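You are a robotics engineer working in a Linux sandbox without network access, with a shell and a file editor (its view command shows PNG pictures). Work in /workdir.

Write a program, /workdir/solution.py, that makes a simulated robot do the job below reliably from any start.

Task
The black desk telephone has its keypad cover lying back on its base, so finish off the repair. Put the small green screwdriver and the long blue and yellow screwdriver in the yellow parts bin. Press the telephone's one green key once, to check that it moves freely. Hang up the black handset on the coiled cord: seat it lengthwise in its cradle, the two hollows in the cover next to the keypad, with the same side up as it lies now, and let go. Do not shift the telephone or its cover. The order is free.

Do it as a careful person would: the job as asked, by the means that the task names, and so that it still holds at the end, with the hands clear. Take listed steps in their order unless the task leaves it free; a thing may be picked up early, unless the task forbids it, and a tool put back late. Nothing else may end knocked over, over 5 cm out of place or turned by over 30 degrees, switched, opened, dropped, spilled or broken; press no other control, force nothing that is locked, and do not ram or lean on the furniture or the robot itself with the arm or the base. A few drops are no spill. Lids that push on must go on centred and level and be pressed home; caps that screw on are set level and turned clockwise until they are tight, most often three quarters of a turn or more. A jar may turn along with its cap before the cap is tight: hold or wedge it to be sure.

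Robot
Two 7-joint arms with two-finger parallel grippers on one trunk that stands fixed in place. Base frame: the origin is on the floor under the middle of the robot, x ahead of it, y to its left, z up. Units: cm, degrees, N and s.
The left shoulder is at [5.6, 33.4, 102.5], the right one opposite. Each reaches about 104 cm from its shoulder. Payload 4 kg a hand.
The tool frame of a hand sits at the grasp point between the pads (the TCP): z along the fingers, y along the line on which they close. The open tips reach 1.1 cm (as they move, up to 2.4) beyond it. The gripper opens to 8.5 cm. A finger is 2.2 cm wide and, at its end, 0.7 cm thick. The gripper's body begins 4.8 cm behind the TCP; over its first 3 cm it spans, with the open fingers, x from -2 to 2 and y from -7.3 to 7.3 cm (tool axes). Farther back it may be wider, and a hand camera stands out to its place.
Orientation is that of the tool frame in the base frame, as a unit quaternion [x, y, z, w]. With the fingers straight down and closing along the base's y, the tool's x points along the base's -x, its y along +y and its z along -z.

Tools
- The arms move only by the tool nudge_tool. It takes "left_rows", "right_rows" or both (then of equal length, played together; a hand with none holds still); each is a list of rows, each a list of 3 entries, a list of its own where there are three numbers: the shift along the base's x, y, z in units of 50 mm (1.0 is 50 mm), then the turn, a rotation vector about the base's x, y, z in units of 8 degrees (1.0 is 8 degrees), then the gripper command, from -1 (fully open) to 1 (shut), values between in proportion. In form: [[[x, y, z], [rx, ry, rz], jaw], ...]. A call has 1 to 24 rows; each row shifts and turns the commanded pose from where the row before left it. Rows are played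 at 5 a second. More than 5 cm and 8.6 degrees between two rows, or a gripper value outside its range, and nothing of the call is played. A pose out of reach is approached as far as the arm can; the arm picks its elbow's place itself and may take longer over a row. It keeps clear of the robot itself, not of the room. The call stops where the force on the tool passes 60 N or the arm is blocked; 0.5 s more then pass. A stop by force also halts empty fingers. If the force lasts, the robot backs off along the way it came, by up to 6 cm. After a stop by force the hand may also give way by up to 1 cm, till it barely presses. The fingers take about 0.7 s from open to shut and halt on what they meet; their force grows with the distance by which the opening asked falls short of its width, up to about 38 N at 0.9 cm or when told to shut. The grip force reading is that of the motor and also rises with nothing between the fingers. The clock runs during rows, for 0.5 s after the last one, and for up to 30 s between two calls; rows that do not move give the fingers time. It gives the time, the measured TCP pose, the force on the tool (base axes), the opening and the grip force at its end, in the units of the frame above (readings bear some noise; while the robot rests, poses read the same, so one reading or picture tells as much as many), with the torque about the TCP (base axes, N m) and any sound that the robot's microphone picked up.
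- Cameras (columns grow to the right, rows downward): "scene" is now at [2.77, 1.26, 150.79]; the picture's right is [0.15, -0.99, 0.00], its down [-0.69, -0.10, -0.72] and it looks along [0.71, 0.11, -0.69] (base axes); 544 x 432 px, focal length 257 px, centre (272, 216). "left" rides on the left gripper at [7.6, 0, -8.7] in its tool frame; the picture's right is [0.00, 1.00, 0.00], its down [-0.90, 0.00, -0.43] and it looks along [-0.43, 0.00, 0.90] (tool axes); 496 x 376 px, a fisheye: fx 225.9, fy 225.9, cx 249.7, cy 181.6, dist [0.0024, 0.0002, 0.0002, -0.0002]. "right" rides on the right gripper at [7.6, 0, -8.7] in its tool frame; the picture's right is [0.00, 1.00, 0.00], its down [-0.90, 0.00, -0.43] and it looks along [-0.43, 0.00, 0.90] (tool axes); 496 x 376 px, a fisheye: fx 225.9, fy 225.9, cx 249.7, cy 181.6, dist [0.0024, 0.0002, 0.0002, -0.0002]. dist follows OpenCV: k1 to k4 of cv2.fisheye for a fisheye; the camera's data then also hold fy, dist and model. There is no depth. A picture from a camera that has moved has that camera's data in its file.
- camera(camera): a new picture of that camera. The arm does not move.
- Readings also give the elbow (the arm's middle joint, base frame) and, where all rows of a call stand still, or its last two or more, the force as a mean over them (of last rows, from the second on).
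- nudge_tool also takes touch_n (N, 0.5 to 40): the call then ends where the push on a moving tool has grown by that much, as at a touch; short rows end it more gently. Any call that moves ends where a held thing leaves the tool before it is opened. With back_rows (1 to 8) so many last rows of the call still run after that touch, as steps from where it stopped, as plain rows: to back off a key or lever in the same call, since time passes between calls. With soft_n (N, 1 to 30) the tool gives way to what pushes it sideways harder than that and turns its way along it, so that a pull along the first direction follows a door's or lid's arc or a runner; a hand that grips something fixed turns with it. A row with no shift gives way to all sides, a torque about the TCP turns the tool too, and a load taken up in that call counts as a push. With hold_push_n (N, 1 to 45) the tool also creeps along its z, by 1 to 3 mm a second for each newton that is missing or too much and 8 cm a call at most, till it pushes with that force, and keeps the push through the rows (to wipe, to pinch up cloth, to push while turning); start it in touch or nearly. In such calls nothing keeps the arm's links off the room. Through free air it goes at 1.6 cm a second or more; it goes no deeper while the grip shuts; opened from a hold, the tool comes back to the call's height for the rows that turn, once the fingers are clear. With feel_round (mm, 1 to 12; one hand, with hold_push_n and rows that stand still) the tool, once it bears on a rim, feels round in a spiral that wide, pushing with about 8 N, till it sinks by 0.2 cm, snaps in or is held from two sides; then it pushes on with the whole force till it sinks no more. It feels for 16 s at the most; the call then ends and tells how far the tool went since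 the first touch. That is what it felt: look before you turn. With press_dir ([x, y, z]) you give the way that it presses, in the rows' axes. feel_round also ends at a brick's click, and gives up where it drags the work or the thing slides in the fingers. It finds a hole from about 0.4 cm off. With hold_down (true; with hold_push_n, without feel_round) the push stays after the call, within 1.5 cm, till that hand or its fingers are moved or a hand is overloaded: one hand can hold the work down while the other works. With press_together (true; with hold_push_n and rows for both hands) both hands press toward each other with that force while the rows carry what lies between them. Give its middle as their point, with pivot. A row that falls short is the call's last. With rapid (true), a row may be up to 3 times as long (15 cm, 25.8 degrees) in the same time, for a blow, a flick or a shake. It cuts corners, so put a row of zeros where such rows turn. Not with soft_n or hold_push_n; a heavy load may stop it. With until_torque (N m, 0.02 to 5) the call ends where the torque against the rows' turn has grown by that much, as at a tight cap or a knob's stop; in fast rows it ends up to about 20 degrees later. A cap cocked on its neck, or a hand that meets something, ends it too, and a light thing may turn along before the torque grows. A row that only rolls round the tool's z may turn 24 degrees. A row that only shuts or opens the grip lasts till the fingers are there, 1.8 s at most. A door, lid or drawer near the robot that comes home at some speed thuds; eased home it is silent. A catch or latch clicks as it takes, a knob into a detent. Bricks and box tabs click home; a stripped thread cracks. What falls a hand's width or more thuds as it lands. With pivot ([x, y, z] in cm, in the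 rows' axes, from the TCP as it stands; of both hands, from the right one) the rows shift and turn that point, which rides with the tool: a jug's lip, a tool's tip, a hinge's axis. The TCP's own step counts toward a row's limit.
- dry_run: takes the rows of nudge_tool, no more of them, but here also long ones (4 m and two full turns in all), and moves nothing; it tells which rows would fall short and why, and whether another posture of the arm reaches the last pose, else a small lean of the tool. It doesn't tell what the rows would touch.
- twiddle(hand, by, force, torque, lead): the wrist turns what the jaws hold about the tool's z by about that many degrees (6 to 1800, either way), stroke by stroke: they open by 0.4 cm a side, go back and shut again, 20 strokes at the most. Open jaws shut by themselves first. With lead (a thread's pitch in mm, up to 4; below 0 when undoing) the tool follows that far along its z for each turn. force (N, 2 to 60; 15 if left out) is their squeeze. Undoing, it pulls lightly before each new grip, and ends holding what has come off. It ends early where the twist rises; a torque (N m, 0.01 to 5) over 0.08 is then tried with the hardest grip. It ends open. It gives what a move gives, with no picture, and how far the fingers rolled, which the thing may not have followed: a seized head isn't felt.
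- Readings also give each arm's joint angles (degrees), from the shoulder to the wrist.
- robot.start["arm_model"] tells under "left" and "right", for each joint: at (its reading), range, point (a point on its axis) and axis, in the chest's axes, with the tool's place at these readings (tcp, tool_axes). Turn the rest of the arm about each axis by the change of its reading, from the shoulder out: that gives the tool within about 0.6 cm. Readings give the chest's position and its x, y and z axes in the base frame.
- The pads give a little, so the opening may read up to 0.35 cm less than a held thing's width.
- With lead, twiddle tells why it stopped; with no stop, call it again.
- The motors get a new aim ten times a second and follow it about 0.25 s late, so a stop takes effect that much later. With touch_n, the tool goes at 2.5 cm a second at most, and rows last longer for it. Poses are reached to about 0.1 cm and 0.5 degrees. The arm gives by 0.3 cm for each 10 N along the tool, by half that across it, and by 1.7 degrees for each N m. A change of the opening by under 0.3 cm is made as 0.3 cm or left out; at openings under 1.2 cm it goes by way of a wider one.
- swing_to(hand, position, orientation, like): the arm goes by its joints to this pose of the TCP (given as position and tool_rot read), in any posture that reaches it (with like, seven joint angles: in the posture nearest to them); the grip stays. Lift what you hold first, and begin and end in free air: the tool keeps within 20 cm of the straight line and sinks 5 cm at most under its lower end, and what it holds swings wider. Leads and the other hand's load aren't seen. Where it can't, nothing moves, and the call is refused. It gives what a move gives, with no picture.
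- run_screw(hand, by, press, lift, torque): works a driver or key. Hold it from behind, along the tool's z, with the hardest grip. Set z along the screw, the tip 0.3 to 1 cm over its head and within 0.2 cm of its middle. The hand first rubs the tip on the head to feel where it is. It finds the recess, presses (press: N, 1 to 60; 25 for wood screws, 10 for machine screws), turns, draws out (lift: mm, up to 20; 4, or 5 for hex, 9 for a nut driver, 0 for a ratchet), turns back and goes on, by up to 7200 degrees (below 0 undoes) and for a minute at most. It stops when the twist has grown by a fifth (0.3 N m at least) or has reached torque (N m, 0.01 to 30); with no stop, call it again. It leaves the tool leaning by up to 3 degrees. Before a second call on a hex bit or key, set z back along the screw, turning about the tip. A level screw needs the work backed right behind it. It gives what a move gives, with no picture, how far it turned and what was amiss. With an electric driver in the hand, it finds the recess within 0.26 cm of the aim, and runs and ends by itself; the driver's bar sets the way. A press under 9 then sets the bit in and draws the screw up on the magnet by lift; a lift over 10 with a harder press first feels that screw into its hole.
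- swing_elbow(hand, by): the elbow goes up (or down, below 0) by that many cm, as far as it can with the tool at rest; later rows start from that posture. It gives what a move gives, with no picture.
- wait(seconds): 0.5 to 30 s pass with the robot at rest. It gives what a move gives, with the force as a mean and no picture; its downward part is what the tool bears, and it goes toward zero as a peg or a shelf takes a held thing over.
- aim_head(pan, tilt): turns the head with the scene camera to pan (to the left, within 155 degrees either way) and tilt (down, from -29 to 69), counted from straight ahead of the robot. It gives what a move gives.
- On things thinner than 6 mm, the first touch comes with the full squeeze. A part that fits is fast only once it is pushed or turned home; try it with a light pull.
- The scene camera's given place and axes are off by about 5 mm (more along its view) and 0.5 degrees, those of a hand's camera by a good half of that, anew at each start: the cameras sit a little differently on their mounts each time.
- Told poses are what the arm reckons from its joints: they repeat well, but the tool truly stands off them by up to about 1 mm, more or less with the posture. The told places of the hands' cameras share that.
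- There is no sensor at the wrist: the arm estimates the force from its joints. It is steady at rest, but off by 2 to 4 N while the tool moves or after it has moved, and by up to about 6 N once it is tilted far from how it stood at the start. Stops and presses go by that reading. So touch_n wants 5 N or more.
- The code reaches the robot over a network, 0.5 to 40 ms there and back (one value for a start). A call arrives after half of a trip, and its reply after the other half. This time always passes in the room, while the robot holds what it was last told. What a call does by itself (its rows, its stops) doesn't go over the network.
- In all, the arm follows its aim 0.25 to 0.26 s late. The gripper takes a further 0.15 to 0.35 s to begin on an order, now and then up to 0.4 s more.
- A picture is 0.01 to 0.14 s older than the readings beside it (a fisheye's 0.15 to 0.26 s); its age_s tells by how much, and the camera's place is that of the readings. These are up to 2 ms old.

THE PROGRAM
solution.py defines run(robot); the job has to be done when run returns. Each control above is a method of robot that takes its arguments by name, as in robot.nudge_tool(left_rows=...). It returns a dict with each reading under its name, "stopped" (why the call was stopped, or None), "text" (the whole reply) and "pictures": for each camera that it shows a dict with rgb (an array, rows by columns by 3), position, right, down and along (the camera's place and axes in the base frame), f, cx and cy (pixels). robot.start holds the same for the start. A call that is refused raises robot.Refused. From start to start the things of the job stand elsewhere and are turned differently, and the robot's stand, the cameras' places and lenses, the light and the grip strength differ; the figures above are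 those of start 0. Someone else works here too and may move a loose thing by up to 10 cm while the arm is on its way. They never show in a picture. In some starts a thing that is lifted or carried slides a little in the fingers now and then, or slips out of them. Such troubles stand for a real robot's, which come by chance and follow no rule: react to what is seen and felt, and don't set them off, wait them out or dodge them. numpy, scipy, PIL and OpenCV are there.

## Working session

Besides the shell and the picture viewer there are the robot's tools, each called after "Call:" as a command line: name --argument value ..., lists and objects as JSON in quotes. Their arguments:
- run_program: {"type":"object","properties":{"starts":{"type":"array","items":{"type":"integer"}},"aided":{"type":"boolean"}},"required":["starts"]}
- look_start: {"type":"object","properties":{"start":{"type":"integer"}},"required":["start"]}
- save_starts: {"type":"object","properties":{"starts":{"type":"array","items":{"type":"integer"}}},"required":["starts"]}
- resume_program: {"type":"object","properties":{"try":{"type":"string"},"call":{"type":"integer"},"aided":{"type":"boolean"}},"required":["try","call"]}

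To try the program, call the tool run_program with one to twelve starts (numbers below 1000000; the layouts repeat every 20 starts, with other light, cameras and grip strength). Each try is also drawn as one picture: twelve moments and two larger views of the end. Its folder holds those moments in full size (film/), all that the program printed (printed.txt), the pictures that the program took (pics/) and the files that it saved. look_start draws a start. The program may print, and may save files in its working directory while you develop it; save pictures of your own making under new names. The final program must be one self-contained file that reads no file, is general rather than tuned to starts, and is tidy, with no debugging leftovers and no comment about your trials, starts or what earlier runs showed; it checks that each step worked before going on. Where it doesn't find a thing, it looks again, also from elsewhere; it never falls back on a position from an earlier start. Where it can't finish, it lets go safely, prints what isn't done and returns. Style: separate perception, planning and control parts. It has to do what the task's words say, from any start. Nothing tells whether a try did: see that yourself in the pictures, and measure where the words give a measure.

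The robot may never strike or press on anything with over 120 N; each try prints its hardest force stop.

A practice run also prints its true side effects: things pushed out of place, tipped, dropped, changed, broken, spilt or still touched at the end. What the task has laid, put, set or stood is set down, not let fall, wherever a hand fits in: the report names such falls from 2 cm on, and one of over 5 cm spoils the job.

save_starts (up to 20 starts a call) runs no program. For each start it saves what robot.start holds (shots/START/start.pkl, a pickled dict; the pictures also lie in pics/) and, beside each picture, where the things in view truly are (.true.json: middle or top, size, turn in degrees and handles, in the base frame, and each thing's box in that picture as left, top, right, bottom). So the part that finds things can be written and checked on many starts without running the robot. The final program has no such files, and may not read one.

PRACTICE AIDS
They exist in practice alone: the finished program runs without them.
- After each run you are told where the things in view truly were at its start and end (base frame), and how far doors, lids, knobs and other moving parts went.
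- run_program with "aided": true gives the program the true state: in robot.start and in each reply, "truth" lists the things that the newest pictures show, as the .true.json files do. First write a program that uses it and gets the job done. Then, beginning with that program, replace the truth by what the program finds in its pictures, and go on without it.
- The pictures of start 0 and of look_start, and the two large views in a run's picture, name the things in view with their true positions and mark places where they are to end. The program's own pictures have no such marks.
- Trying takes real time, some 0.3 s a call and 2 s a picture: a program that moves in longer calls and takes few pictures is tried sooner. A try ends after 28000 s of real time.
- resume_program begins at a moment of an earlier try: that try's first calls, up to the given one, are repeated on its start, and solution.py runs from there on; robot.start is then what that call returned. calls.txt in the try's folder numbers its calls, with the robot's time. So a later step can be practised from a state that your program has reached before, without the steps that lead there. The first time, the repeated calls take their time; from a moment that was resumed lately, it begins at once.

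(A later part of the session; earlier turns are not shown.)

```bash
cd /workdir && cat src/c_perception.py
```

```text
# ======================================================================================
# Perception: from pictures to the poses of things
# ======================================================================================

WORK_AREA = (62.0, 8.0, 60.0)  # x, y and radius of what the arms can reach on the table

# How far a thing may shift along and turn about each of its axes in a fit.
ON_TABLE = (3.0, 3.0, 0.0, 0.0, 0.0, 20.0)
IN_FINGERS = (1.5, 0.15, 0.4, 0.0, 3.0, 1.0)
AS_TAKEN = (1.5, 0.15, 0.0, 0.0, 0.0, 1.0)


def morphed(mask, operation, radius):
    disc = cv2.getStructuringElement(cv2.MORPH_ELLIPSE, (2 * radius + 1, 2 * radius + 1))
    return cv2.morphologyEx(mask.astype(np.uint8), operation, disc) > 0


def convex_patches(mask):
    """Each patch of a mask, filled out to its convex hull."""
    filled = np.zeros(mask.shape, np.uint8)
    for contour in cv2.findContours(mask.astype(np.uint8), cv2.RETR_EXTERNAL, cv2.CHAIN_APPROX_SIMPLE)[0]:
        cv2.fillConvexPoly(filled, cv2.convexHull(contour), 1)
    return filled > 0


def plane_grid(frame, half, cell):
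    """A square of points in a frame's xy plane; rows follow y and columns x."""
    steps = np.arange(-round(half / cell), round(half / cell) + 1) * cell
    x, y = np.meshgrid(steps, steps)
    return origin(frame) + x[..., None] * frame[:3, 0] + y[..., None] * frame[:3, 1]


class View:
    """A picture with its camera; blocked marks the pixels that are not to be used."""

    def __init__(self, picture, mount_error=np.eye(4)):
        axes = np.transpose([picture[name] for name in ("right", "down", "along")])
        self.told = rigid(picture["position"], Rotation.from_matrix(axes))
        self.pose = self.told @ mount_error
        self.eye = origin(self.pose)
        self.focal = np.array([picture["f"], picture.get("fy", picture["f"])])
        self.centre = np.array([picture["cx"], picture["cy"]])
        self.fisheye = np.r_[1.0, picture["dist"]] if picture.get("model") == "fisheye" else None
        rgb = cv2.GaussianBlur(np.asarray(picture["rgb"], np.float32), (0, 0), 0.6)
        self.rgb = rgb / self.white(rgb)
        self.pixels = np.stack(np.indices(rgb.shape[:2])[::-1], -1)
        self.blocked = np.zeros(rgb.shape[:2], bool)
        self.area = WORK_AREA
        if self.fisheye is not None:
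            self.blocked = norm(self.pixels - self.centre, axis=-1) > rgb.shape[1] / 2 - 8
            self.area = (*(self.eye + 15.0 * self.pose[:3, 2])[:2], 32.0)

    @staticmethod
    def white(rgb):
        """The colour of the white table, as the mean of the brighter among the nearly grey pixels."""
        level = rgb.max(-1)
        grey = (rgb.min(-1) > 0.78 * level) & (level > 90)
        if grey.mean() < 0.02:
            return np.percentile(level, 98)
        low, high = np.percentile(level[grey], (50, 85))
        return rgb[grey & (level >= low) & (level <= high)].mean(0)

    def project(self, points, pose=None):
        pose = self.pose if pose is None else pose
        local = (points - origin(pose)) @ pose[:3, :3]
        if self.fisheye is None:
            return self.centre + self.focal * local[..., :2] / np.maximum(local[..., 2:], 1e-3)
        radius = norm(local[..., :2], axis=-1, keepdims=True) + 1e-9
        angle = np.arctan2(radius, local[..., 2:])
        return self.centre + self.focal * local[..., :2] * angle * np.polyval(self.fisheye[::-1], angle ** 2) / radius

    def rays(self, pixels):
        flat = (pixels - self.centre) / self.focal
        radius = norm(flat, axis=-1, keepdims=True) + 1e-9
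        angle = np.arctan(radius) if self.fisheye is None else radius / np.polyval(self.fisheye[::-1], radius ** 2)
        return np.concatenate([flat / radius * np.sin(angle), np.cos(angle)], -1) @ self.pose[:3, :3].T

    def pixel_size(self, solid, pose):
        return norm(middle_of(solid, pose) - self.eye) / self.focal[0]

    def sample(self, image, points):
        """The image's values where a row or a grid of points shows; 0 beyond its border."""
        pixels = np.float32(self.project(points)).reshape(-1, points.shape[-2], 2)
        return cv2.remap(np.float32(image), pixels, None, cv2.INTER_LINEAR).reshape(points.shape[:-1])

    def shown(self, points):
        return self.sample(~self.blocked, points) > 0.99

    def shows_whole(self, solid, pose):
        return self.shown(mapped(pose, solid.body[:, :3])).all()

    def covered(self, pieces):
        """The pixels behind convex pieces, each given by its corners."""
        mask = np.zeros(self.blocked.shape, np.uint8)
        for corners in pieces:
            edges = np.vstack([np.linspace(a, b, 7) for a, b in itertools.combinations(corners, 2)])
            edges = edges[(edges - self.eye) @ self.pose[:3, 2] > 0]
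            if len(edges):
                cv2.fillConvexPoly(mask, cv2.convexHull(np.int32(self.project(edges).clip(-1e4, 1e4))), 1)
        return morphed(mask, cv2.MORPH_DILATE, 4)

    def without(self, pieces):
        view = copy.copy(self)
        view.blocked = self.blocked | self.covered(pieces)
        return view

    def mask(self, colour):
        red, green, blue = np.moveaxis(self.rgb, -1, 0)
        level, spread = self.rgb.mean(-1), np.ptp(self.rgb, axis=-1)
        if colour == "yellow":
            mask = (green - blue > np.maximum(0.22 * red, 1.3 * (red - green)) + 0.015) & (green < 1.08 * red)
        elif colour == "blue":
            mask = blue - np.maximum(red, green) > np.maximum(np.maximum(0.2 * blue, 0.06), 1.6 * (green - red))
        elif colour == "green":
            mask = green - np.maximum(red, blue) > np.maximum(0.17 * green, 0.045)
        elif colour == "white":
            surroundings = ndimage.grey_closing(level, 7)
            mask = (level > np.maximum(0.4, 0.85 * surroundings)) & (spread < 0.28 * level)
        else:
            mask = (level < 0.4) & (spread < 0.15)
        return mask & ~self.blocked


def matches(view, image, template, cell, height, area, yaws, count):
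    """The places (x, y, yaw, score) where an image, seen from above, is most like a template."""
    flat = view.sample(image, plane_grid(shift(*area[:2], height), area[2], cell))
    middle, found = len(flat) // 2, []
    floor_of_contrast = np.float32(np.indices(flat.shape).sum(0) % 2 * 0.1)
    for yaw in yaws:
        turned = cv2.warpAffine(flat, cv2.getRotationMatrix2D((middle, middle), float(yaw), 1.0), flat.shape)
        scores = cv2.matchTemplate(turned + floor_of_contrast, template, cv2.TM_CCOEFF_NORMED)
        for _ in range(count):
            _, score, _, corner = cv2.minMaxLoc(scores)
            cv2.circle(scores, corner, min(template.shape), -1.0, -1)
            local = (np.add(corner, np.array(template.shape[::-1]) // 2) - middle) * cell
            found.append((*(area[:2] + turn("z", yaw)[:2, :2] @ local), yaw, score))
    kept = []
    for place in sorted(found, key=lambda place: -place[3]):
        if len(kept) < count and all(np.hypot(place[0] - x, place[1] - y) > 4 for x, y, *_ in kept):
            kept.append(place)
    return kept


# ---- loose things and the bin: by their outlines ----


def silhouette(view, solid, pose):
    """The pixels of the solid's colour, with the marks on it filled in and thin lines left out."""
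    mask, pixel = view.mask(solid.colour), view.pixel_size(solid, pose)
    if solid is HANDSET:
        return morphed(morphed(mask, cv2.MORPH_OPEN, int(0.6 / pixel) + 1), cv2.MORPH_CLOSE, 2)
    if isinstance(solid, Screwdriver):
        mask |= convex_patches(morphed(mask, cv2.MORPH_CLOSE, 2)) & view.mask(solid.trim)
    return ndimage.binary_fill_holes(morphed(mask, cv2.MORPH_CLOSE, int(0.4 / pixel) + 1))


def close_by(view, solid, pose, pixels, margin):
    """Which pixels look at most a margin past the ball around the solid."""
    points = mapped(pose, solid.body[:, :3])
    middle = points.mean(0)
    return norm(np.cross(view.rays(pixels), middle - view.eye), axis=-1) < norm(points - middle, axis=1).max() + margin


def edge_rays(view, solid, pose, margin):
    """The rays just inside, just outside and right on the edge of a solid's colour, near the solid."""
    mask = silhouette(view, solid, pose)
    usable = ~morphed(view.blocked, cv2.MORPH_DILATE, 2)
    inner, outer = [], []
    for step in ((0, 1), (0, -1), (1, 0), (-1, 0)):
        edge = view.pixels[mask & usable & ~ndimage.shift(mask, step, order=0, mode="nearest")]
        inner.append(edge)
        outer.append(edge - step[::-1])
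    inner, outer = np.vstack(inner), np.vstack(outer)
    near = np.flatnonzero(close_by(view, solid, pose, inner, margin))
    inner, outer = (pixels[near[::len(near) // 800 + 1]] for pixels in (inner, outer))
    return view.rays(inner), view.rays(outer), view.rays((inner + outer) / 2)


def fit_outline(view, solid, pose, freedom, reach=1.5):
    """Moves a solid till its outline lies on the edge of its colour, which is looked for within reach."""
    inner, outer, between = edge_rays(view, solid, pose, 2.0 + 2 * reach)
    free, pixel = np.flatnonzero(freedom), view.pixel_size(solid, pose)

    def posed(values):
        motion = np.zeros(6)
        motion[free] = values[:-1] * np.take(freedom, free)
        return pose @ solid.middle @ twist(motion) @ inv(solid.middle)

    # The last value is by how much the colour spreads beyond the true outline.
    values = np.zeros(len(free) + 1)
    for band in np.geomspace(reach, max(0.2, 2 * pixel), 4):
        inside, outside = (solid.gaps(posed(values), view.eye, rays) for rays in (inner, outer))
        rays = between[(np.abs(inside) < band) & (outside > inside)]
        if len(rays) < 12:
            break

        def errors(values, rays=rays, scale=band / 3):
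            gaps = (solid.gaps(posed(values), view.eye, rays) - 0.3 * pixel * values[-1]) / scale
            return np.r_[np.sign(gaps) * np.sqrt(np.log1p(gaps ** 2)), values]

        values = least_squares(errors, values, diff_step=1e-3, max_nfev=15, xtol=1e-3).x
    return posed(values)


def agreement(view, solid, pose, least_shown=0.3):
    """How well a solid fills a patch of its colour and no more, from 0 to 1; 0 if too little of it shows."""
    stride = 1 if view.fisheye is None else 2
    pixels = view.pixels[::stride, ::stride].reshape(-1, 2)
    column, row = pixels[close_by(view, solid, pose, pixels, 2.5)].T
    gaps, pixel = solid.gaps(pose, view.eye, view.rays(np.c_[column, row])), view.pixel_size(solid, pose)
    shown, coloured = ~view.blocked[row, column], silhouette(view, solid, pose)[row, column]
    inside, around = gaps < -0.5 * pixel, shown & (gaps > 0.1 + pixel) & (gaps < 0.6 + 2 * pixel)
    in_frame = view.sample(np.ones(view.blocked.shape), mapped(pose, solid.body[:, :3])).mean()
    if (inside & shown).sum() < 12 or in_frame * shown[inside].mean() < least_shown:
        return 0.0
    return max(coloured[inside & shown].mean() - coloured[around].sum() / max(around.sum(), 1), 0.0)


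def ground_around(view, shape, pose):
    """The share of a thing's surroundings that has the colour of the table or the bin."""
    beside = shape.width / 2 + np.array((0.8, 1.4, 2.0))
    points = mapped(pose, np.stack(combinations(shape.body[::4, 0], np.r_[beside, -beside], -shape.rest_height), -1))
    return view.sample(view.mask("white") | view.mask("yellow"), points).sum() / (view.shown(points).sum() + 1)


def end_evidence(view, shape, pose):
    """How much speaks for a thing lying this way round: a screwdriver's cap, the handset's cord."""
    if shape is HANDSET:
        level = view.rgb.mean(-1)
        thin_lines = (1 - level / (ndimage.grey_closing(level, 5) + 0.01)) * ~silhouette(view, shape, pose)
        radius, angle = np.meshgrid(np.arange(1.2, 3.1, 0.2), np.radians(np.arange(110, 251, 4)))
        arcs = mapped(pose, np.stack([radius * np.cos(angle) - 9.3, radius * np.sin(angle), 0 * radius - 2.0], -1))
        return min(4 * np.median(view.sample(thin_lines * ~view.blocked, arcs).max(0)), 1.0)
    x, y = np.meshgrid(shape.cap_edge - np.arange(0.3, 1.2, 0.2), np.linspace(-0.3, 0.3, 5))
    cap = mapped(pose, np.stack([x, y, 0 * x + 0.7 * shape.body[0, 3]], -1))
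    return view.sample(view.mask(shape.trim), cap).mean(0).max()


def unevenness(view, shape, pose):
    """How much the edge of a thing's colour strays from its outline."""
    gaps = shape.gaps(pose, view.eye, edge_rays(view, shape, pose, 2.0)[2])
    gaps = np.r_[gaps[np.abs(gaps) < 0.5], 0.0]
    return np.abs(gaps - np.median(gaps)).mean()


def refit_lying(view, shape, pose):
    """A lying thing's pose, fitted from a guess, and how well it agrees with the picture."""
    pose = fit_outline(view, shape, pose, ON_TABLE)
    pose = shape.lying(*origin(pose)[:2], heading(pose))
    return pose, agreement(view, shape, pose)


def likely_places(view, shape):
    """Rough poses, either way round, at which a picture shows something of a thing's colour and size."""
    cell = shape.width / 9
    grid = plane_grid(shape.middle, np.ptp(shape.body[:, 0]) / 2 + shape.width / 2 + 1.0, cell)
    grid = grid[np.abs(grid[:, 0, 1]) < shape.width / 2 + 1.0]
    template = np.float32((norm(grid[..., None, :2] - shape.body[:, :2], axis=-1) < shape.body[:, 3]).any(-1))
    centre = shape.lying(*view.area[:2], 0.0)
    image = view.mask("dark") if shape is HANDSET else silhouette(view, shape, centre)
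    places = matches(view, image, template, cell, origin(centre)[2], view.area, range(0, 180, 10), 3)
    return [(shape.lying(x, y, yaw) @ inv(shape.middle), likeness) for x, y, yaw, likeness in places if likeness > 0.5]


def detect_lying(view, shape, earlier=None):
    """The pose of a lying thing, or None; in doubt it is where and as it was earlier."""
    found = []
    for guess, likeness in likely_places(view, shape) + [(earlier, 0.85)] * (earlier is not None):
        pose, fit = refit_lying(view, shape, guess)
        expected = earlier is not None and norm(middle_of(shape, pose) - middle_of(shape, earlier)) < 12.0
        convincing = fit + likeness > 1.35 if expected else fit + likeness > 1.5 and view.shows_whole(shape, pose)
        if convincing and ground_around(view, shape, pose) > 0.35:
            found.append((fit + 0.2 * likeness, pose))
    if not found:
        return None
    _, pose = max(found, key=lambda pair: pair[0])
    about_turn = shape.middle @ turn("z", 180.0) @ inv(shape.middle)
    ways = [refit_lying(view, shape, guess)[0] for guess in (pose, pose @ about_turn)]
    outline_weight = 30.0 * view.shows_whole(shape, pose)
    return max(ways, key=lambda way: end_evidence(view, shape, way) - outline_weight * unevenness(view, shape, way)
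               + 0.3 * (earlier is not None and apart(way, earlier)[1] < 45))


def fit_held(view, shape, pose):
    """The pose of a thing that may have slid or pivoted in the fingers, or None if it does not show there."""
    middle, found = shape.middle, []
    for slide, pitch in itertools.product((0.0, 2.5, -2.5), (0, 18, -18, 40, -40)):
        fitted = fit_outline(view, shape, pose @ middle @ shift(slide) @ turn("y", pitch) @ inv(middle), IN_FINGERS)
        found.append((agreement(view, shape, fitted) - 0.01 * abs(slide) - 0.001 * abs(pitch), fitted))
        if found[0][0] > 0.88:
            break
    score, fitted = max(found, key=lambda pair: pair[0])
    if score < 0.5:
        return None
    # One camera tells height and pitch only roughly, so small changes of them are not believed.
    motion = inv(pose @ middle) @ fitted @ middle
    if abs(motion[2, 3]) < 0.55 and apart(pose, fitted)[1] < 5.5:
        return fit_outline(view, shape, pose, AS_TAKEN)
    return fitted


def detect_bin(view, earlier=None):
    """The pose of the bin, or None; its front is the end with the label and the gap above it."""
    if earlier is not None:
        pose = fit_outline(view, BIN, earlier, ON_TABLE)
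        unmoved = within(pose, earlier, 0.7, 3.0)
        if agreement(view, BIN, pose, 0.6 if unmoved else 0.3) > 0.8:
            return pose
        if unmoved and agreement(view, BIN, pose, 0.1) > 0.8:
            return earlier
    yellow = view.mask("yellow")
    labels, count = ndimage.label(morphed(yellow, cv2.MORPH_OPEN, 2))
    found = []
    for label in 1 + np.argsort(-np.bincount(labels.ravel(), minlength=count + 1)[1:])[:3]:
        ray = view.rays(view.pixels[labels == label].mean(0))
        x, y, _ = view.eye + ray * (TABLE + BIN.HEIGHT / 2 - view.eye[2]) / min(ray[2], -0.05)
        seen_area = (labels == label).sum() * view.pixel_size(BIN, shift(x, y, TABLE)) ** 2
        if seen_area > 100 and np.hypot(x - view.area[0], y - view.area[1]) < view.area[2]:
            poses = [fit_outline(view, BIN, shift(x, y, TABLE) @ turn("z", yaw), ON_TABLE, 4.0)
                     for yaw in range(0, 180, 30)]
            found += [(agreement(view, BIN, pose), pose) for pose in poses]
    score, pose = max(found, key=lambda pair: pair[0], default=(0.0, None))
    if score < 0.7:
        return None
    ways = (pose, pose @ turn("z", 180.0))
    if earlier is not None:
        return min(ways, key=lambda way: apart(way, earlier)[1])
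    front = np.stack(combinations(np.arange(-5, 5.1, 0.5), -11.6, np.arange(2, 11.6, 0.5)), -1)
    return max(ways, key=lambda way: view.sample(~yellow & ~view.blocked, mapped(way, front)).mean())


def showing_in_bin(view, shape, bin_pose):
    """Where a screwdriver's handle shows over the bin's floor, or None."""
    cell = 0.2
    grid = plane_grid(shift(z=BIN.FLOOR + shape.rest_height), BIN.INNER_Y, cell)
    points = mapped(bin_pose, grid[np.abs(grid[..., 0]) < BIN.INNER_X])
    points = points[view.sample(view.mask(shape.colour), points) > 0.5]
    return points.mean(0) if len(points) * cell ** 2 > shape.width else None


# ---- the telephone: by its keys ----


def keypad_template(cell):
    """The brightness of the telephone's cover, seen from above."""
    x, y, _ = np.moveaxis(plane_grid(np.eye(4), round(8.4 / cell) * cell, cell / 3), -1, 0)
    picture = np.full(x.shape, 0.2, np.float32)
    patches = [(3.1, 1.85, 9.2, 3.3, 0.7), (3.1, 6.0, 9.2, 5.0, 0.4), (3.1, 5.6, 7.4, 3.0, 0.85),
               (-5.1, -3.0, 1.6, 1.0, 0.9)] + [(*key, 0.85) for key in PHONE.KEYS]
    for middle_x, middle_y, width, length, level in patches:
        picture[(np.abs(x - middle_x) < width / 2) & (np.abs(y - middle_y) < length / 2)] = level
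    return cv2.blur(picture, (3, 3))[::3, ::3].copy()


def detect_phone(view):
    """The rough pose of the telephone, or None; from close by, its keys must show one by one."""
    level = np.where(view.blocked, 0.3, np.minimum(view.rgb.max(-1), 1.0))
    height = TABLE + origin(PHONE.KEYPAD)[2]
    x, y, yaw, _ = matches(view, level, keypad_template(0.4), 0.4, height, view.area, range(0, 360, 8), 1)[0]
    x, y, yaw, score = matches(view, level, keypad_template(0.2), 0.2, height, (x, y, 11.0), yaw + np.arange(-8, 9), 1)[0]
    pose = shift(x, y, TABLE) @ turn("z", yaw)
    return pose if score > 0.5 and (view.fisheye is None or key_pixels(view, pose)) else None


def key_pixels(view, phone):
    """The pixel of each key's middle, by its number, for the keys that show whole; empty if they are few."""
    cell = 0.04
    grid = plane_grid(phone @ PHONE.KEYPAD, 5.6, cell)
    level, hidden = view.sample(view.rgb.max(-1), grid), ~view.shown(grid)
    low, high = np.percentile(level, (15, 92))
    bright = morphed(level > low + 0.42 * (high - low), cv2.MORPH_CLOSE, 2)
    labels, count = ndimage.label(morphed(ndimage.binary_fill_holes(bright), cv2.MORPH_OPEN, 2))
    found = {}
    for label in range(1, count + 1):
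        key = convex_patches(labels == label)
        middle = grid[key].mean(0)
        offsets = norm(PHONE.KEYS[:, :2] - mapped(inv(phone @ PHONE.KEY_PLANE), [middle])[0, :2], axis=1)
        number = np.argmin(offsets)
        share = key.sum() * cell ** 2 / PHONE.KEYS[number, 2:].prod()
        if offsets[number] < 0.6 and 0.7 < share < 1.3 and not hidden[morphed(key, cv2.MORPH_DILATE, 3)].any():
            found[number] = view.project(middle)
    return found if len(found) >= 8 else {}


def fit_keypad(sightings, phone):
    """The telephone's pose, and how each hand's camera sits off its told place, from (side, view, key pixels)."""
    sides = sorted({side for side, *_ in sightings})
    keys = mapped(PHONE.KEY_PLANE, PHONE.KEYS[:, :3] * (1, 1, 0))

    def unpack(values):
        mount_errors = {side: twist(row * (0.2, 0.2, 0.35, 0.3, 0.3, 0.3))
                        for side, row in zip(sides, values[3:].reshape(-1, 6))}
        return phone @ shift(*values[:2]) @ turn("z", 5 * values[2]), mount_errors

    def errors(values):
        pose, mount_errors = unpack(values)
        offsets = [view.project(mapped(pose, keys[list(pixels)]), view.told @ mount_errors[side]) - list(pixels.values())
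                   for side, view, pixels in sightings]
        return np.r_[np.concatenate(offsets).ravel() / 0.7, values]

    return unpack(least_squares(errors, np.zeros(3 + 6 * len(sides)), loss="soft_l1").x)


def shows_hung_up(view, phone):
    """Whether the handset's mouth end stands out over the telephone's front, as it does from the cradle."""
    end = np.stack(combinations(np.arange(-8.8, -7.5, 0.2), np.arange(-1.2, 1.3, 0.2), -0.3), -1)
    cradle = phone @ PHONE.CRADLE
    return view.sample(view.mask("dark"), mapped(cradle, end)).mean() > 0.8 and bool(key_pixels(view, phone))


# ---- everything together ----


class Clutter:
    """A map of where the table is bare, each cell from the picture that shows it best."""
    CELL, HEIGHT = 0.25, 5.5

    def __init__(self):
        self.grid = plane_grid(shift(*WORK_AREA[:2], TABLE), WORK_AREA[2], self.CELL)
        self.blur = np.full(self.grid.shape[:2], 60.0)
        self.bare, self.taken = np.zeros((2, *self.blur.shape), bool)
        self.rooms, self.heights = np.zeros((2, *self.blur.shape))

    def add(self, view, known_pieces):
        """Takes in a picture; the table counts as bare under the known loose things."""
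        blur = ((self.grid - view.eye) ** 2).sum(-1) / (view.eye[2] - TABLE)
        better = (blur < 1.3 * self.blur) & view.shown(self.grid)
        bare = view.sample(view.mask("white") | view.covered(known_pieces), self.grid) > 0.5
        self.blur[better] = np.minimum(self.blur, blur)[better]
        self.bare[better], self.taken[better] = bare[better], ~bare[better]
        self.rooms = ndimage.distance_transform_edt(self.bare) * self.CELL
        self.heights = np.minimum(2.0 * ndimage.distance_transform_edt(self.taken) * self.CELL, self.HEIGHT)

    def cells(self, points):
        index = np.rint((points[..., :2] - self.grid[0, 0, :2]) / self.CELL).astype(int).clip(0, len(self.grid) - 1)
        return index[..., 1], index[..., 0]

    def room(self, points):
        """How far the table is bare around each point."""
        return self.rooms[self.cells(points)]

    def top(self, points):
        """How high something may stand at each point, judged by how wide it is."""
        return TABLE + self.heights[self.cells(points)]


class Scene:
    """What is known of the bench: the poses of the things on it and the clutter between them."""

    def __init__(self):
        self.poses, self.sightings = {}, []
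        self.clutter = Clutter()

    def pieces(self, *solids):
        return [piece for solid in solids if solid in self.poses for piece in pieces_of(solid, self.poses[solid])]

    def over_bin(self, point):
        return BIN in self.poses and BIN.encloses(mapped(inv(self.poses[BIN]), [point])[0])

    def in_bin(self, shape):
        return shape in self.poses and self.over_bin(middle_of(shape, self.poses[shape]))

    def lay(self, shape, pose):
        """Notes that a thing lies below a pose, on the table or on the bin's floor."""
        floor = TABLE + BIN.FLOOR * self.over_bin(middle_of(shape, pose))
        self.poses[shape] = shape.lying(*origin(pose)[:2], heading(pose), floor)

    def locate(self, view, solid):
        """Looks for a thing in a picture and keeps its pose; returns whether it shows."""
        if isinstance(solid, Shape):
            view = view.without(self.pieces(PHONE)) if solid is HANDSET else view
            if (pose := detect_lying(view, solid, self.poses.get(solid))) is not None:
                self.lay(solid, pose)
        elif (pose := detect_bin(view, self.poses.get(BIN)) if solid is BIN else detect_phone(view)) is not None:
            self.poses[solid] = pose
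        return pose is not None

    def take_in(self, view, *left_out):
        """Updates the clutter and the things in a picture, unless they are known to be elsewhere."""
        for solid in (BIN, HANDSET, BLUE, GREEN):
            in_view = solid is BIN or solid not in self.poses or view.shows_whole(solid, self.poses[solid])
            if in_view and solid not in left_out:
                self.locate(view, solid)
        self.clutter.add(view.without(self.pieces(PHONE, BIN)), self.pieces(BLUE, GREEN, HANDSET))

    def measure_keypad(self, side, view):
        """Refines the telephone's pose by a hand's picture; returns the cameras' mount errors, or None."""
        phone = self.poses[PHONE]
        pixels = key_pixels(view, phone) if self.sightings else {}
        if not pixels:
            phone = detect_phone(view)
            if phone is None:
                return None
            pixels = key_pixels(view, phone)
            if apart(phone, self.poses[PHONE])[0] > 1.5:
                self.sightings.clear()
        self.sightings.append((side, view, pixels))
        self.poses[PHONE], mount_errors = fit_keypad(self.sightings, phone)
        return mount_errors

    def look_into_bin(self, view):
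        """Returns the screwdrivers that show in the bin, and notes them there."""
        inside = {shape: showing_in_bin(view, shape, self.poses[BIN]) for shape in (BLUE, GREEN)}
        for shape, handle in inside.items():
            if handle is not None and not self.in_bin(shape):
                self.lay(shape, shift(*handle) @ turn("z", heading(self.poses[BIN]) + 90.0) @ inv(shape.middle))
        return {shape for shape, handle in inside.items() if handle is not None}
```

```bash
cd /workdir && cat src/d_planning.py
```

```text
# ======================================================================================
# Planning: pure geometry, from the poses of things to poses of the hands
# ======================================================================================

APPROACH = 8.0  # from this height a hand goes straight down onto the table
OVER_RIM = BIN.HEIGHT + 1.3  # and from this one into the bin
SWING_LEVEL = TABLE + 19.0  # empty hands travel above this
RELEASE_GAP = 1.6
DEEPEST_BITE = 1.5


def penalty(margin, wanted, least=0.0):
    """0 for an ample margin, rising to 1 at the least one and infinite below that."""
    return np.where(margin < least, np.inf, np.clip((wanted - margin) / (wanted - least), 0, None) ** 2)


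def lowest(poses, points):
    return (poses[..., 2, :3] @ points.T).min(-1) + poses[..., 2, 3]


class Reach:
    """An arm's postures with the elbow at its highest."""
    UPPER_ARM, FOREARM, HAND, LONGEST = 42.08, 31.43, 30.95, 72.8

    def __init__(self, side, shoulder):
        self.side, self.shoulder = side, np.asarray(shoulder, float)

    def solve(self, tool):
        """The joint angles as for a right arm, and the distance from shoulder to wrist."""
        wrist = origin(tool) - self.HAND * tool[..., :3, 2] - self.shoulder
        distance = norm(wrist, axis=-1)
        azimuth = np.degrees(np.arctan2(wrist[..., 1], wrist[..., 0]))
        bend = np.arccos(np.clip((distance ** 2 - self.UPPER_ARM ** 2 - self.FOREARM ** 2)
                                 / (2 * self.UPPER_ARM * self.FOREARM), -1, 1))
        lift = np.arccos(wrist[..., 2] / distance) - np.arctan2(
            self.FOREARM * np.sin(bend), self.UPPER_ARM + self.FOREARM * np.cos(bend))
        rest = turn("y", -np.degrees(lift + bend)) @ turn("z", -azimuth) @ tool @ turn("z", 180.0)
        wrist_angles = (-np.arctan2(rest[..., 1, 2], rest[..., 0, 2]), np.arccos(np.clip(rest[..., 2, 2], -1, 1)),
                        -np.arctan2(rest[..., 2, 1], -rest[..., 2, 0]))
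        return np.degrees(np.stack([np.radians(azimuth), lift, 0 * lift, bend, *wrist_angles], -1)), distance

    def joints(self, tool):
        sign = 1 if self.side == "right" else -1
        return self.solve(tool)[0] * (sign, 1, sign, 1, sign, 1, sign)

    def strain(self, tool):
        """How near the poses are to the arm's limits; infinite beyond them."""
        joints, distance = self.solve(tool)
        return (penalty(self.LONGEST - distance, 2.0) + penalty(distance - 35.0, 5.0)
                + penalty(113.0 - joints[..., 5], 6.0) + penalty(joints[..., 5] - 20.0, 15.0)
                + penalty(100.0 - np.abs(joints[..., 4]), 20.0) + penalty(166.0 - np.abs(joints[..., 6]), 15.0))

    def strain_from_above(self, tool, height=APPROACH):
        return np.maximum(self.strain(tool), self.strain(shift(z=height) @ tool))

    def outward(self, point):
        return np.degrees(np.arctan2(point[1] - self.shoulder[1], point[0] - self.shoulder[0]))

    def raised(self, tool, level=SWING_LEVEL, points=hand_points(WIDE_OPEN)):
        """The pose above a tool pose at which the points clear a level, leaning as the reach calls for."""
        leans = np.arange(-20.0, 41.0, 2.0)
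        frame = shift(*origin(tool)) @ turn("z", self.outward(origin(tool)))
        options = frame @ turn("y", -leans) @ inv(frame) @ tool
        options = shift(z=np.maximum(level - lowest(options, points), 0)) @ options
        excess = np.maximum(self.solve(options)[1] - self.LONGEST, 0)
        return options[np.argmin(np.minimum(self.strain(options), 8.0) + excess + np.abs(leans) / 20)]

    def tilt_and_spin(self, tool):
        """An orientation as a tilt from the vertical and a spin that counts the wrist's winding."""
        across = np.cross((0, 0, -1), tool[:3, 2])
        tilt = across / max(norm(across), 1e-9) * np.arccos(np.clip(-tool[2, 2], -1, 1))
        spin = heading(Rotation.from_rotvec(-tilt).as_matrix() @ tool[:3, :3])
        wound = self.solve(tool)[0][[0, 4, 6]].sum()
        return np.r_[np.degrees(tilt), wound + wrapped(spin - wound)]

    def path(self, start, goal, step):
        """Poses on a straight line, eased at both ends and turning the way the wrist can go."""
        a, b = (np.r_[origin(pose), self.tilt_and_spin(pose)] for pose in (start, goal))
        if apart(start, goal)[1] < 20:
            b[6] = a[6] + wrapped(b[6] - a[6])
        strides = max(norm(b[:3] - a[:3]) / step, (norm(b[3:6] - a[3:6]) + abs(b[6] - a[6])) / 7.0)
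        shares = np.linspace(0, 1, int(1.3 * strides) + 2)
        shares -= 0.3 * np.sin(2 * np.pi * shares) / (2 * np.pi)
        return np.array([twist(v[:6]) @ tool_pose((0, 0, 0), v[6]) for v in a + np.outer(shares, b - a)])


class Obstacles:
    """What stands on the table: the known things as boxes, and the clutter; of the bin, it may be the inside."""

    def __init__(self, scene, *left_out, inside_bin=False):
        self.firm, self.light = [], []
        for solid, pose in scene.poses.items():
            for low, high in () if solid in left_out else BIN.walls if solid is BIN and inside_bin else solid.boxes:
                box = (inv(pose @ shift(*np.add(low, high) / 2)), np.subtract(high, low) / 2)
                (self.light if isinstance(solid, Screwdriver) else self.firm).append(box)
        self.clutter = Clutter() if inside_bin else scene.clutter

    def gap(self, points, boxes=None):
        """The least distance to the boxes, for each set of points."""
        least = np.full(points.shape[:-2], np.inf)
        for frame, size in self.firm + self.light if boxes is None else boxes:
            beyond = np.abs(mapped(frame, points)) - size
            distance = norm(np.maximum(beyond, 0), axis=-1) + np.minimum(beyond.max(-1), 0)
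            least = np.minimum(least, distance.min(-1))
        return least

    def cost(self, points, wanted=1.0):
        """Infinite where the points touch a firm thing; a screwdriver or the clutter may be brushed at a price."""
        overlap = (self.clutter.top(points) - points[..., 2]).max(-1)
        return (2 * penalty(self.gap(points, self.firm), wanted, 0.1)
                + 4 * penalty(self.gap(points, self.light), wanted, -1.5) + 0.4 * np.clip(overlap, 0, 3))


# ---- looking and pressing ----


def plan_view(reaches, parked, target, obstacles, distance=30.0, swivel=0.0):
    """A hand and a pose, above the swing level, from which its camera looks steeply down at a point."""
    best = (np.inf, None, None)
    around, lean, roll = combinations(np.arange(-90, 91, 15), np.arange(10, 71, 5), np.arange(-30, 31, 10))
    for reach in reaches:
        cameras = tool_pose(target, reach.outward(target) + around, lean, roll) @ CAMERA_MOUNT
        cameras[:, :3, 3] = target - distance * cameras[:, :3, 2]
        tools = cameras @ inv(CAMERA_MOUNT)
        tools[:, 2, 3] += np.maximum(SWING_LEVEL - lowest(tools, hand_points(WIDE_OPEN)), 0)
        sight_lines = np.linspace(target + (0, 0, 1), origin(tools @ CAMERA_MOUNT), 12, axis=1)
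        slant = np.degrees(np.arccos(np.clip(-cameras[:, 2, 2], -1, 1)))
        cost = (reach.strain(tools) + (slant / 25) ** 2 + np.abs(around - swivel) / 45 + np.abs(roll) / 100
                + np.clip(3.0 - obstacles.gap(sight_lines), 0, 6) + 0.6 * (reach.side in parked))
        if cost.min() < best[0]:
            best = (cost.min(), reach.side, tools[np.argmin(cost)])
    return best[1:]


def plan_search(scene, solid):
    """Spots to look at for a thing: where it was last seen, then from there outward over the bench."""
    fixed = [origin(scene.poses[thing])[:2] for thing in (PHONE, BIN) if thing in scene.poses]
    middle = np.mean(fixed, 0) if fixed else np.array(WORK_AREA[:2])
    spots = [middle + offset for offset in itertools.product((0, 17, -17), repeat=2)]
    if solid in scene.poses:
        last = middle_of(solid, scene.poses[solid])[:2]
        spots = [last] + sorted(spots, key=lambda spot: norm(spot - last))
    return [np.r_[spot, TABLE] for spot in spots]


def plan_press(phone, reaches, obstacles):
    """A hand and its pose, in the green key's frame, with one corner of the shut fingertips on that key."""
    yaw, lean, roll = combinations(np.arange(0, 360, 15), (20, -20), (20, -20))
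    tools = tool_pose((0, 0, 0), yaw, lean, roll)
    tips = np.stack(combinations(np.linspace(-1.1, 1.1, 15), np.linspace(-0.75, 0.75, 11), finger_reach(0)), -1)
    tips = mapped(tools, tips)
    corner = tips[np.arange(len(tools)), tips[..., 2].argmin(1)]
    tools, tips = shift(*-corner.T) @ tools, tips - corner[:, None]

    # The rest of the fingertips must stay above the cover and well above the other keys.
    keys = PHONE.KEYS - (*PHONE.KEYS[0, :2], 0, 0)
    beyond = (np.abs(tips[..., None, :2] - keys[:, :2]) - keys[:, 2:] / 2).max(-1)
    over_cover = np.where(beyond[..., 0] > 0, tips[..., 2], np.inf).min(1)
    over_keys = np.where(beyond[..., 1:].min(-1) < 0.3, tips[..., 2], np.inf).min(1)
    cost = penalty(over_cover, 0.35, 0.1) + 2 * penalty(over_keys, 2.5 * PHONE.KEY_TRAVEL, PHONE.KEY_TRAVEL)

    placed = phone @ PHONE.GREEN_KEY @ tools
    cost += obstacles.cost(mapped(placed, hand_points(0.0)))
    costs = np.array([cost + reach.strain_from_above(placed) + reach.solve(placed)[1] / 100 for reach in reaches])
    hand, best = np.unravel_index(np.argmin(costs), costs.shape)
    return (reaches[hand].side, tools[best]) if np.isfinite(costs.min()) else (None, None)


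# ---- taking ----


def lowered(tools, opening, floor, most):
    """The poses moved along the fingers till the hand meets the floor at this opening, but no further than most."""
    room = (lowest(tools, hand_points(opening)) - floor) / -tools[..., 2, 2]
    return tools @ shift(z=np.minimum(room, most))


def entering(tools, width, opening, floor):
    """The poses at which fingers at this opening come as far down as they can of what they will when shut."""
    return lowered(tools, opening, floor, finger_reach(width) - finger_reach(opening))


def higher_pad(tools, opening):
    """How far down the higher of the two pads comes."""
    corners = mapped(tools, mirrored(finger_outline(opening)[:1]))[..., 2]
    return np.maximum(corners[..., :2].min(-1), corners[..., 2:].min(-1))


@dataclass
class Grasp:
    """A way to take a thing; hold is the thing's pose in the tool's frame once the fingers are shut on width."""
    side: str
    tool: np.ndarray
    opening: float
    width: float
    floor: float
    hold: np.ndarray
    style: tuple
    cost: float

    def entering(self, opening):
        return entering(self.tool, self.width, opening, self.floor)


# Pairs of how far the hand stands off the thing's middle, and the gap at the nearer pad.
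PLAIN_FIT = [(0.0, 0.7)]
WIDE_FITS = [(0.0, 1.3), (0.0, 0.8)]
TIGHT_FITS = PLAIN_FIT + [(0.0, 0.4)] + [(off * sign, 0.45) for off in (0.6, 1.2, 1.8, 2.4, 3.0) for sign in (1, -1)]


def plan_grasps(shape, pose, reaches, obstacles, fits, rolls=(0, 4, -4, 8, -8, 14, -14), rise=APPROACH):
    """The best grasp of each style (hand, place on the thing, camera's side, lean)."""
    best, floor = {}, origin(pose)[2] - shape.rest_height
    flip, lean, roll = combinations((0, 180), np.arange(-42, 43, 6), rolls)
    along = turn("z", heading(pose))
    tilted = along @ turn("x", roll) @ turn("z", flip) @ tool_pose((0, 0, 0), 0, lean)
    for (grip, width), (off, slack) in itertools.product(shape.grips.items(), fits):
        opening = width + 2 * (abs(off) + slack)
        if opening > WIDE_OPEN:
            continue
        pushed = shift(*(off * along[:3, 1])) @ pose
        spot = origin(pushed @ shift(grip))
        tips_on_spot = shift(*spot) @ tilted @ shift(z=-finger_reach(width))
        tools = lowered(tips_on_spot, width + 0.6, floor, DEEPEST_BITE)
        entries = entering(tools, width, opening, floor)
        bite = (inv(tips_on_spot) @ tools)[:, 2, 3] + 0.6 * np.abs(np.tan(np.radians(lean)))
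        cost = (3 * penalty(bite, 1.2, 0.1) + penalty(spot[2] - higher_pad(entries, opening), 0.2, -0.4)
                + 0.1 * abs(grip - next(iter(shape.grips))) + 0.4 * (lean / 30) ** 2 + 0.1 * (roll / 10) ** 2
                + 5 * penalty(width, 1.5) + 0.4 * abs(off) + (fits[0][1] - slack))
        strains = [reach.strain_from_above(tools, rise) for reach in reaches]
        usable = np.isfinite(cost + np.min(strains, 0))
        cost[usable] += obstacles.cost(mapped(entries[usable], hand_points(opening)))
        for reach, strain in zip(reaches, strains):
            for k in np.flatnonzero(np.isfinite(cost + strain)):
                style = (reach.side, grip, int(flip[k]), int(lean[k]))
                if style not in best or cost[k] + strain[k] < best[style].cost:
                    best[style] = Grasp(reach.side, tools[k], opening, width, floor, inv(tools[k]) @ pushed,
                                        style, cost[k] + strain[k])
    return list(best.values())


def plan_taking(scene, shape, reaches):
    """The grasps for a thing where it lies now."""
    pose = scene.poses[shape]
    if scene.in_bin(shape):
        walls = Obstacles(scene, shape, inside_bin=True)
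        return plan_grasps(shape, pose, reaches, walls, TIGHT_FITS[:6], np.arange(-24, 25, 2), OVER_RIM)
    return plan_grasps(shape, pose, reaches, Obstacles(scene, shape), WIDE_FITS if shape is HANDSET else TIGHT_FITS)


def choose_grasp(grasps, onward_cost):
    """The grasp that is cheapest together with what follows it, and that total."""
    best, least = None, np.inf
    for grasp in sorted(grasps, key=lambda grasp: grasp.cost):
        if grasp.cost < least and (total := grasp.cost + onward_cost(grasp)) < least:
            best, least = grasp, total
    return best, least


# ---- carrying and laying down ----


def plan_carry(reach, start, goal, points, obstacles):
    """The lowest way from start to goal on which the points of hand and load pass over everything."""
    for level in TABLE + np.arange(Clutter.HEIGHT + 1.0, OVER_RIM + 3.0, 0.5):
        ends = [pose if lowest(pose, points) > level else reach.raised(pose, level, points) for pose in (start, goal)]
        poses = reach.path(*ends, 2.5)
        poses[:, 2, 3] += np.maximum(level - lowest(poses, points), 0)
        if obstacles.gap(mapped(poses, points)).min() > 1.0:
            break
    return poses


def laid_down(shape, grasp, yaw, roll, floor):
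    """Poses of a held screwdriver and of the tool, as low over a floor as the opening hand allows, and costs."""
    upright = grasp.hold @ turn("x", np.degrees(np.arctan2(grasp.hold[2, 1], -grasp.hold[2, 2])))
    things = shape.lying(0, 0, yaw, floor) @ turn("x", roll)
    tools = things @ inv(upright)
    hand = np.vstack([hand_points(grasp.width), hand_points(grasp.width + RELEASE_GAP)])
    drop = np.maximum(floor + 0.15 - lowest(tools, hand), 0.1)
    return shift(z=drop) @ things, shift(z=drop) @ tools, penalty(1.3 - drop, 1.1) + 0.2 * (roll / 20) ** 2


@dataclass
class Placement:
    """Where the tool lets go of a thing, where that then lies, and from where the tool comes down."""
    cost: float = np.inf
    tool: np.ndarray = None
    thing: np.ndarray = None
    above: np.ndarray = None


def plan_into_bin(scene, shape, grasp, reach, near=None):
    """The best placement in the bin, clear of its walls and, as far as may be, of the other screwdriver."""
    bin_pose, other = scene.poses[BIN], GREEN if shape is BLUE else BLUE
    yaw, roll = combinations(np.arange(0, 360, 4), np.arange(-30, 31, 5))
    things, tools, cost = laid_down(shape, grasp, yaw, roll, BIN.FLOOR)
    rod, hand = shape.rod, hand_points(grasp.width + RELEASE_GAP)
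    radius = np.r_[rod[:, 3], np.zeros(len(hand))]
    x, y, z = np.moveaxis(np.concatenate([mapped(things, rod[:, :3]), mapped(tools, hand)], 1), -1, 0)

    # The range of shifts in the bin's frame that keep the screwdriver and the hand off the walls.
    inside, wall = z < OVER_RIM, BIN.INNER_X + 0.02 * z - radius
    left, right = np.where(inside, -wall - x, -np.inf).max(1), np.where(inside, wall - x, np.inf).min(1)
    behind_front = inside & ((z < BIN.FRONT_HEIGHT + 1.0) | (np.abs(x + (left + right)[:, None] / 2) > 4.0))
    front = np.where(behind_front, radius - BIN.INNER_Y - y, -np.inf).max(1)
    back = np.where(inside, np.where(radius > 0, BIN.INNER_Y - radius, BIN.LEDGE_Y) - y, np.inf).min(1)
    spare_x, spare_y = np.minimum((right - left) / 2, 1.2), np.minimum((back - front) / 2, 1.2)
    cost = cost + 3 * penalty(spare_x, 1.0, 0.2) + 3 * penalty(spare_y, 0.9, 0.2)

    k, share_x, share_y = combinations(np.flatnonzero(np.isfinite(cost)), (0, 0.5, 1), (0, 0.5, 1))
    if not len(k):
        return Placement()
    spots = shift((left + spare_x)[k] + share_x * (right - left - 2 * spare_x)[k],
                  (front + spare_y)[k] + share_y * (back - front - 2 * spare_y)[k])
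    things, tools = bin_pose @ spots @ things[k], bin_pose @ spots @ tools[k]
    cost = cost[k] + reach.strain_from_above(tools, OVER_RIM)
    if scene.in_bin(other):
        fingertips = mirrored(finger_outline(grasp.width + RELEASE_GAP)[1:2])
        low = np.concatenate([mapped(things, rod[:, :3]), mapped(tools, fingertips)], 1)
        centres, radii = mapped(scene.poses[other], other.rod[:, :3]), other.rod[:, 3]
        gaps = norm(low[:, :, None, :2] - centres[:, :2], axis=-1).min(1) - radii
        cost += (3 * (0.3 + radii) * penalty(gaps, 1.8, -1.5)).max(1)
    if near is not None:
        cost += 0.03 * norm(origin(tools) - origin(near), axis=1) + 0.6 * rotation_of(inv(near) @ tools).magnitude()
    best = np.argmin(cost)

    # On its way in, the screwdriver has to pass the ledge of the back wall.
    overhang = (mapped(inv(bin_pose) @ things[best], rod[:, :3])[:, 1] + rod[:, 3]).max() - BIN.LEDGE_Y
    sidestep = shift(*(-max(overhang + 0.7, 0.0) * bin_pose[:3, 1]))
    return Placement(cost[best], tools[best], things[best], sidestep @ shift(z=OVER_RIM) @ tools[best])


def plan_onto_table(shape, grasp, reach, obstacles, anchor, onward_cost):
    """The best placement on the bare table around an anchor, counting what it costs to go on from there."""
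    yaw, roll = combinations(np.arange(0, 360, 15), (0, 10, -10, 20, -20))
    things, tools, cost = laid_down(shape, grasp, yaw, roll, TABLE)
    spots = plane_grid(shift(*anchor[:2]), 36.0, 2.0).reshape(-1, 3)
    spots = spots[obstacles.clutter.room(spots) > 1.0]
    spot, k = combinations(np.arange(len(spots)), np.flatnonzero(np.isfinite(cost)))
    things, tools = shift(*spots[spot].T) @ things[k], shift(*spots[spot].T) @ tools[k]
    cost = (cost[k] + reach.strain_from_above(tools) + 0.02 * norm(spots[spot] - anchor, axis=1)
            + penalty(obstacles.clutter.room(mapped(things, shape.body[::4, :3])).min(1), 4.0, 2.0)
            + penalty(obstacles.clutter.room(mapped(things, shape.shaft[::4, :3])).min(1), 1.5, 0.2))
    best = Placement()
    for way in np.unique(yaw):
        options = np.flatnonzero((yaw[k] == way) & np.isfinite(cost))
        if not len(options):
            continue
        points = np.concatenate([mapped(things[options], shape.edges),
                                 mapped(tools[options], hand_points(grasp.width + RELEASE_GAP))], 1)
        totals = cost[options] + obstacles.cost(points, 3.0)
        option, total = options[np.argmin(totals)], totals.min()
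        lying = shape.lying(*origin(things[option])[:2], way)
        if total < best.cost and (total := total + onward_cost(lying)) < best.cost:
            best = Placement(total, tools[option], lying, shift(z=APPROACH) @ tools[option])
    return best


def plan_onto_cradle(grasp, reach, phone, obstacles):
    """The handset's placement; turning it the long way round would draw its cord over the keys."""
    thing = phone @ PHONE.CRADLE
    tool = thing @ inv(grasp.hold)
    spin = reach.tilt_and_spin(tool)[3] - reach.tilt_and_spin(grasp.tool)[3]
    hand = mapped(tool, hand_points(grasp.width + RELEASE_GAP))
    cost = reach.strain_from_above(tool) + obstacles.cost(hand) + 10.0 * (abs(spin) > 190.0)
    return Placement(cost, tool, thing, shift(z=APPROACH) @ tool)
```

```bash
cd /workdir && cat src/e_control.py
```

```text
# ======================================================================================
# Control: the moves of the arms
# ======================================================================================

TOUCH = 10.0


class Setback(Exception):
    """A step did not work out."""


class Arm:
    """One arm; aim is the pose that it was last told, from which its next rows count."""

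    def __init__(self, robot, side, readings):
        self.robot, self.side, self.readings = robot, side, readings
        joints = readings["arm_model"][side]["point"]
        shoulder = np.array([*joints[0][:2], joints[1][2]]) @ readings["chest axes"] + readings["chest position"]
        self.reach = Reach(side, shoulder)
        self.home = tool_pose(shoulder + (20.0, -7.0 * np.sign(shoulder[1]), 15.5), 0.0)
        self.aim, self.jaw = self.pose, -1.0
        self.mount_error, self.calibrated = np.eye(4), False
        self.clicks = 0

    def read(self, name):
        return np.array(self.readings[f"{self.side}_{name}"])

    @property
    def pose(self):
        return rigid(self.read("position"), Rotation.from_quat(self.read("tool_rot")))

    @property
    def width(self):
        return float(self.read("grip_width"))

    @property
    def parked(self):
        return within(self.pose, self.home, 2.0, 2.0)

    def call(self, control, **arguments):
        """Runs a control and keeps its readings; returns why it was stopped, if it was."""
        try:
            self.readings.update(getattr(self.robot, control)(**arguments))
        except self.robot.Refused as refusal:
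            raise Setback(f"the {self.side} arm refused a move: {refusal}") from refusal
        self.clicks += self.readings["text"].count("click")
        return self.readings["stopped"]

    def look(self):
        self.call("wait", seconds=0.5)
        view = View(self.robot.camera(camera=self.side)["pictures"][self.side], self.mount_error)
        return view.without([mapped(self.pose, piece) for piece in hand_pieces(self.width)])

    def play(self, rows, **options):
        return self.call("nudge_tool", **{f"{self.side}_rows": rows}, **options)

    def follow(self, poses, **options):
        """Plays the rows from the aim through these poses; returns whether they all ran."""
        rows = [[list((origin(b) - origin(a)) / 5.0), list(rotation_of(b @ inv(a)).as_rotvec(degrees=True) / 8.0),
                 self.jaw] for a, b in zip([self.aim, *poses], poses)]
        ran = not any(self.play(rows[first:first + 24], **options) for first in range(0, len(rows), 24))
        self.aim = poses[-1] if ran else self.pose
        if "left the tool" in (self.readings["stopped"] or ""):
            raise Setback("it slipped out of the fingers")
        return ran

    def reaches(self, poses, **options):
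        """Follows the poses; returns whether the tool arrived at the last."""
        if not self.follow(poses, **options):
            return False
        if not within(self.pose, self.aim, 0.5, 2.5):
            self.call("wait", seconds=1.0)
        arrived = within(self.pose, self.aim, 0.8, 3.0)
        if not arrived:
            self.aim = self.pose
        return arrived

    def travel(self, poses):
        """Follows the poses through free air, keeping the elbow up."""
        for first in range(0, len(poses), 18):
            if not self.reaches(poses[first:first + 18]):
                raise Setback(f"the {self.side} arm did not get through: {self.readings['stopped'] or 'out of reach'}")
            if len(poses) > 9 and abs(self.read("joint angles")[2]) > 20.0:
                self.call("swing_elbow", hand=self.side, by=15.0)

    def glide(self, goal, step=2.5):
        if not within(self.aim, goal, 0.02, 0.1):
            self.travel(self.reach.path(self.aim, goal, step)[1:])

    def feel_toward(self, goal):
        """Moves slowly, ending at a touch; returns how far the goal is still off."""
        self.reaches(self.reach.path(self.aim, goal, 0.5)[1:], touch_n=TOUCH)
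        return apart(self.pose, goal)[0]

    def press(self, pose, direction, depths, most):
        """Steps to depths along a direction, up to a push of most newtons or just past a click; returns the latter."""
        clicks, resting = self.clicks, self.read("wrist_force")
        for depth in depths:
            clicked = self.clicks > clicks
            ran = self.follow([shift(*(depth * direction)) @ pose] * 3)
            if clicked or not ran or (resting - self.read("wrist_force")) @ direction > most:
                break
        return self.clicks > clicks

    def swing(self, goal):
        """Takes the empty hand through free air to a pose, into the posture with the elbow high."""
        stopped = self.call("swing_to", hand=self.side, position=list(origin(goal)),
                            orientation=list(rotation_of(goal).as_quat()), like=list(self.reach.joints(goal)))
        self.aim = self.pose
        if stopped:
            raise Setback(f"the {self.side} arm was stopped: {stopped}")

    def set_opening(self, opening):
        jaw = float(np.clip(1.0 - 2.0 * opening / WIDE_OPEN, -1.0, 1.0))
        if jaw != self.jaw:
            self.jaw = jaw
            self.play([[[0, 0, 0], [0, 0, 0], jaw]] * 3)

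    def withdraw(self):
        """Takes the empty hand straight up as far as it reaches, on to the swing level, and opens it there."""
        rises = np.arange(SWING_LEVEL - lowest(self.aim, hand_points(WIDE_OPEN)), 0.5, -1.0)
        if len(rises):
            possible = np.isfinite(self.reach.strain(shift(z=rises) @ self.aim)) | (rises < APPROACH)
            self.reaches(self.reach.path(self.aim, shift(z=rises[possible][0]) @ self.aim, 1.5)[1:])
            self.glide(self.reach.raised(self.aim), 3.5)
        self.set_opening(WIDE_OPEN)

    def park(self):
        if not self.parked:
            self.withdraw()
            self.swing(self.home)

    def draw_in(self):
        """From wherever the hand stands at first, straight back to its place by the shoulder."""
        self.reaches(self.reach.path(self.aim, rigid(origin(self.home), rotation_of(self.aim)), 3.5)[1:])
        self.park()


@dataclass
class Load:
    """A thing in a hand."""
    arm: Arm
    shape: Shape
    grasp: Grasp

    @property
    def pose(self):
        return self.arm.pose @ self.grasp.hold

    @property
    def points(self):
        return np.vstack([hand_points(self.grasp.width), mapped(self.grasp.hold, self.shape.edges)])

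    @property
    def gripped(self):
        return self.arm.width > 0.4 * self.grasp.width
```

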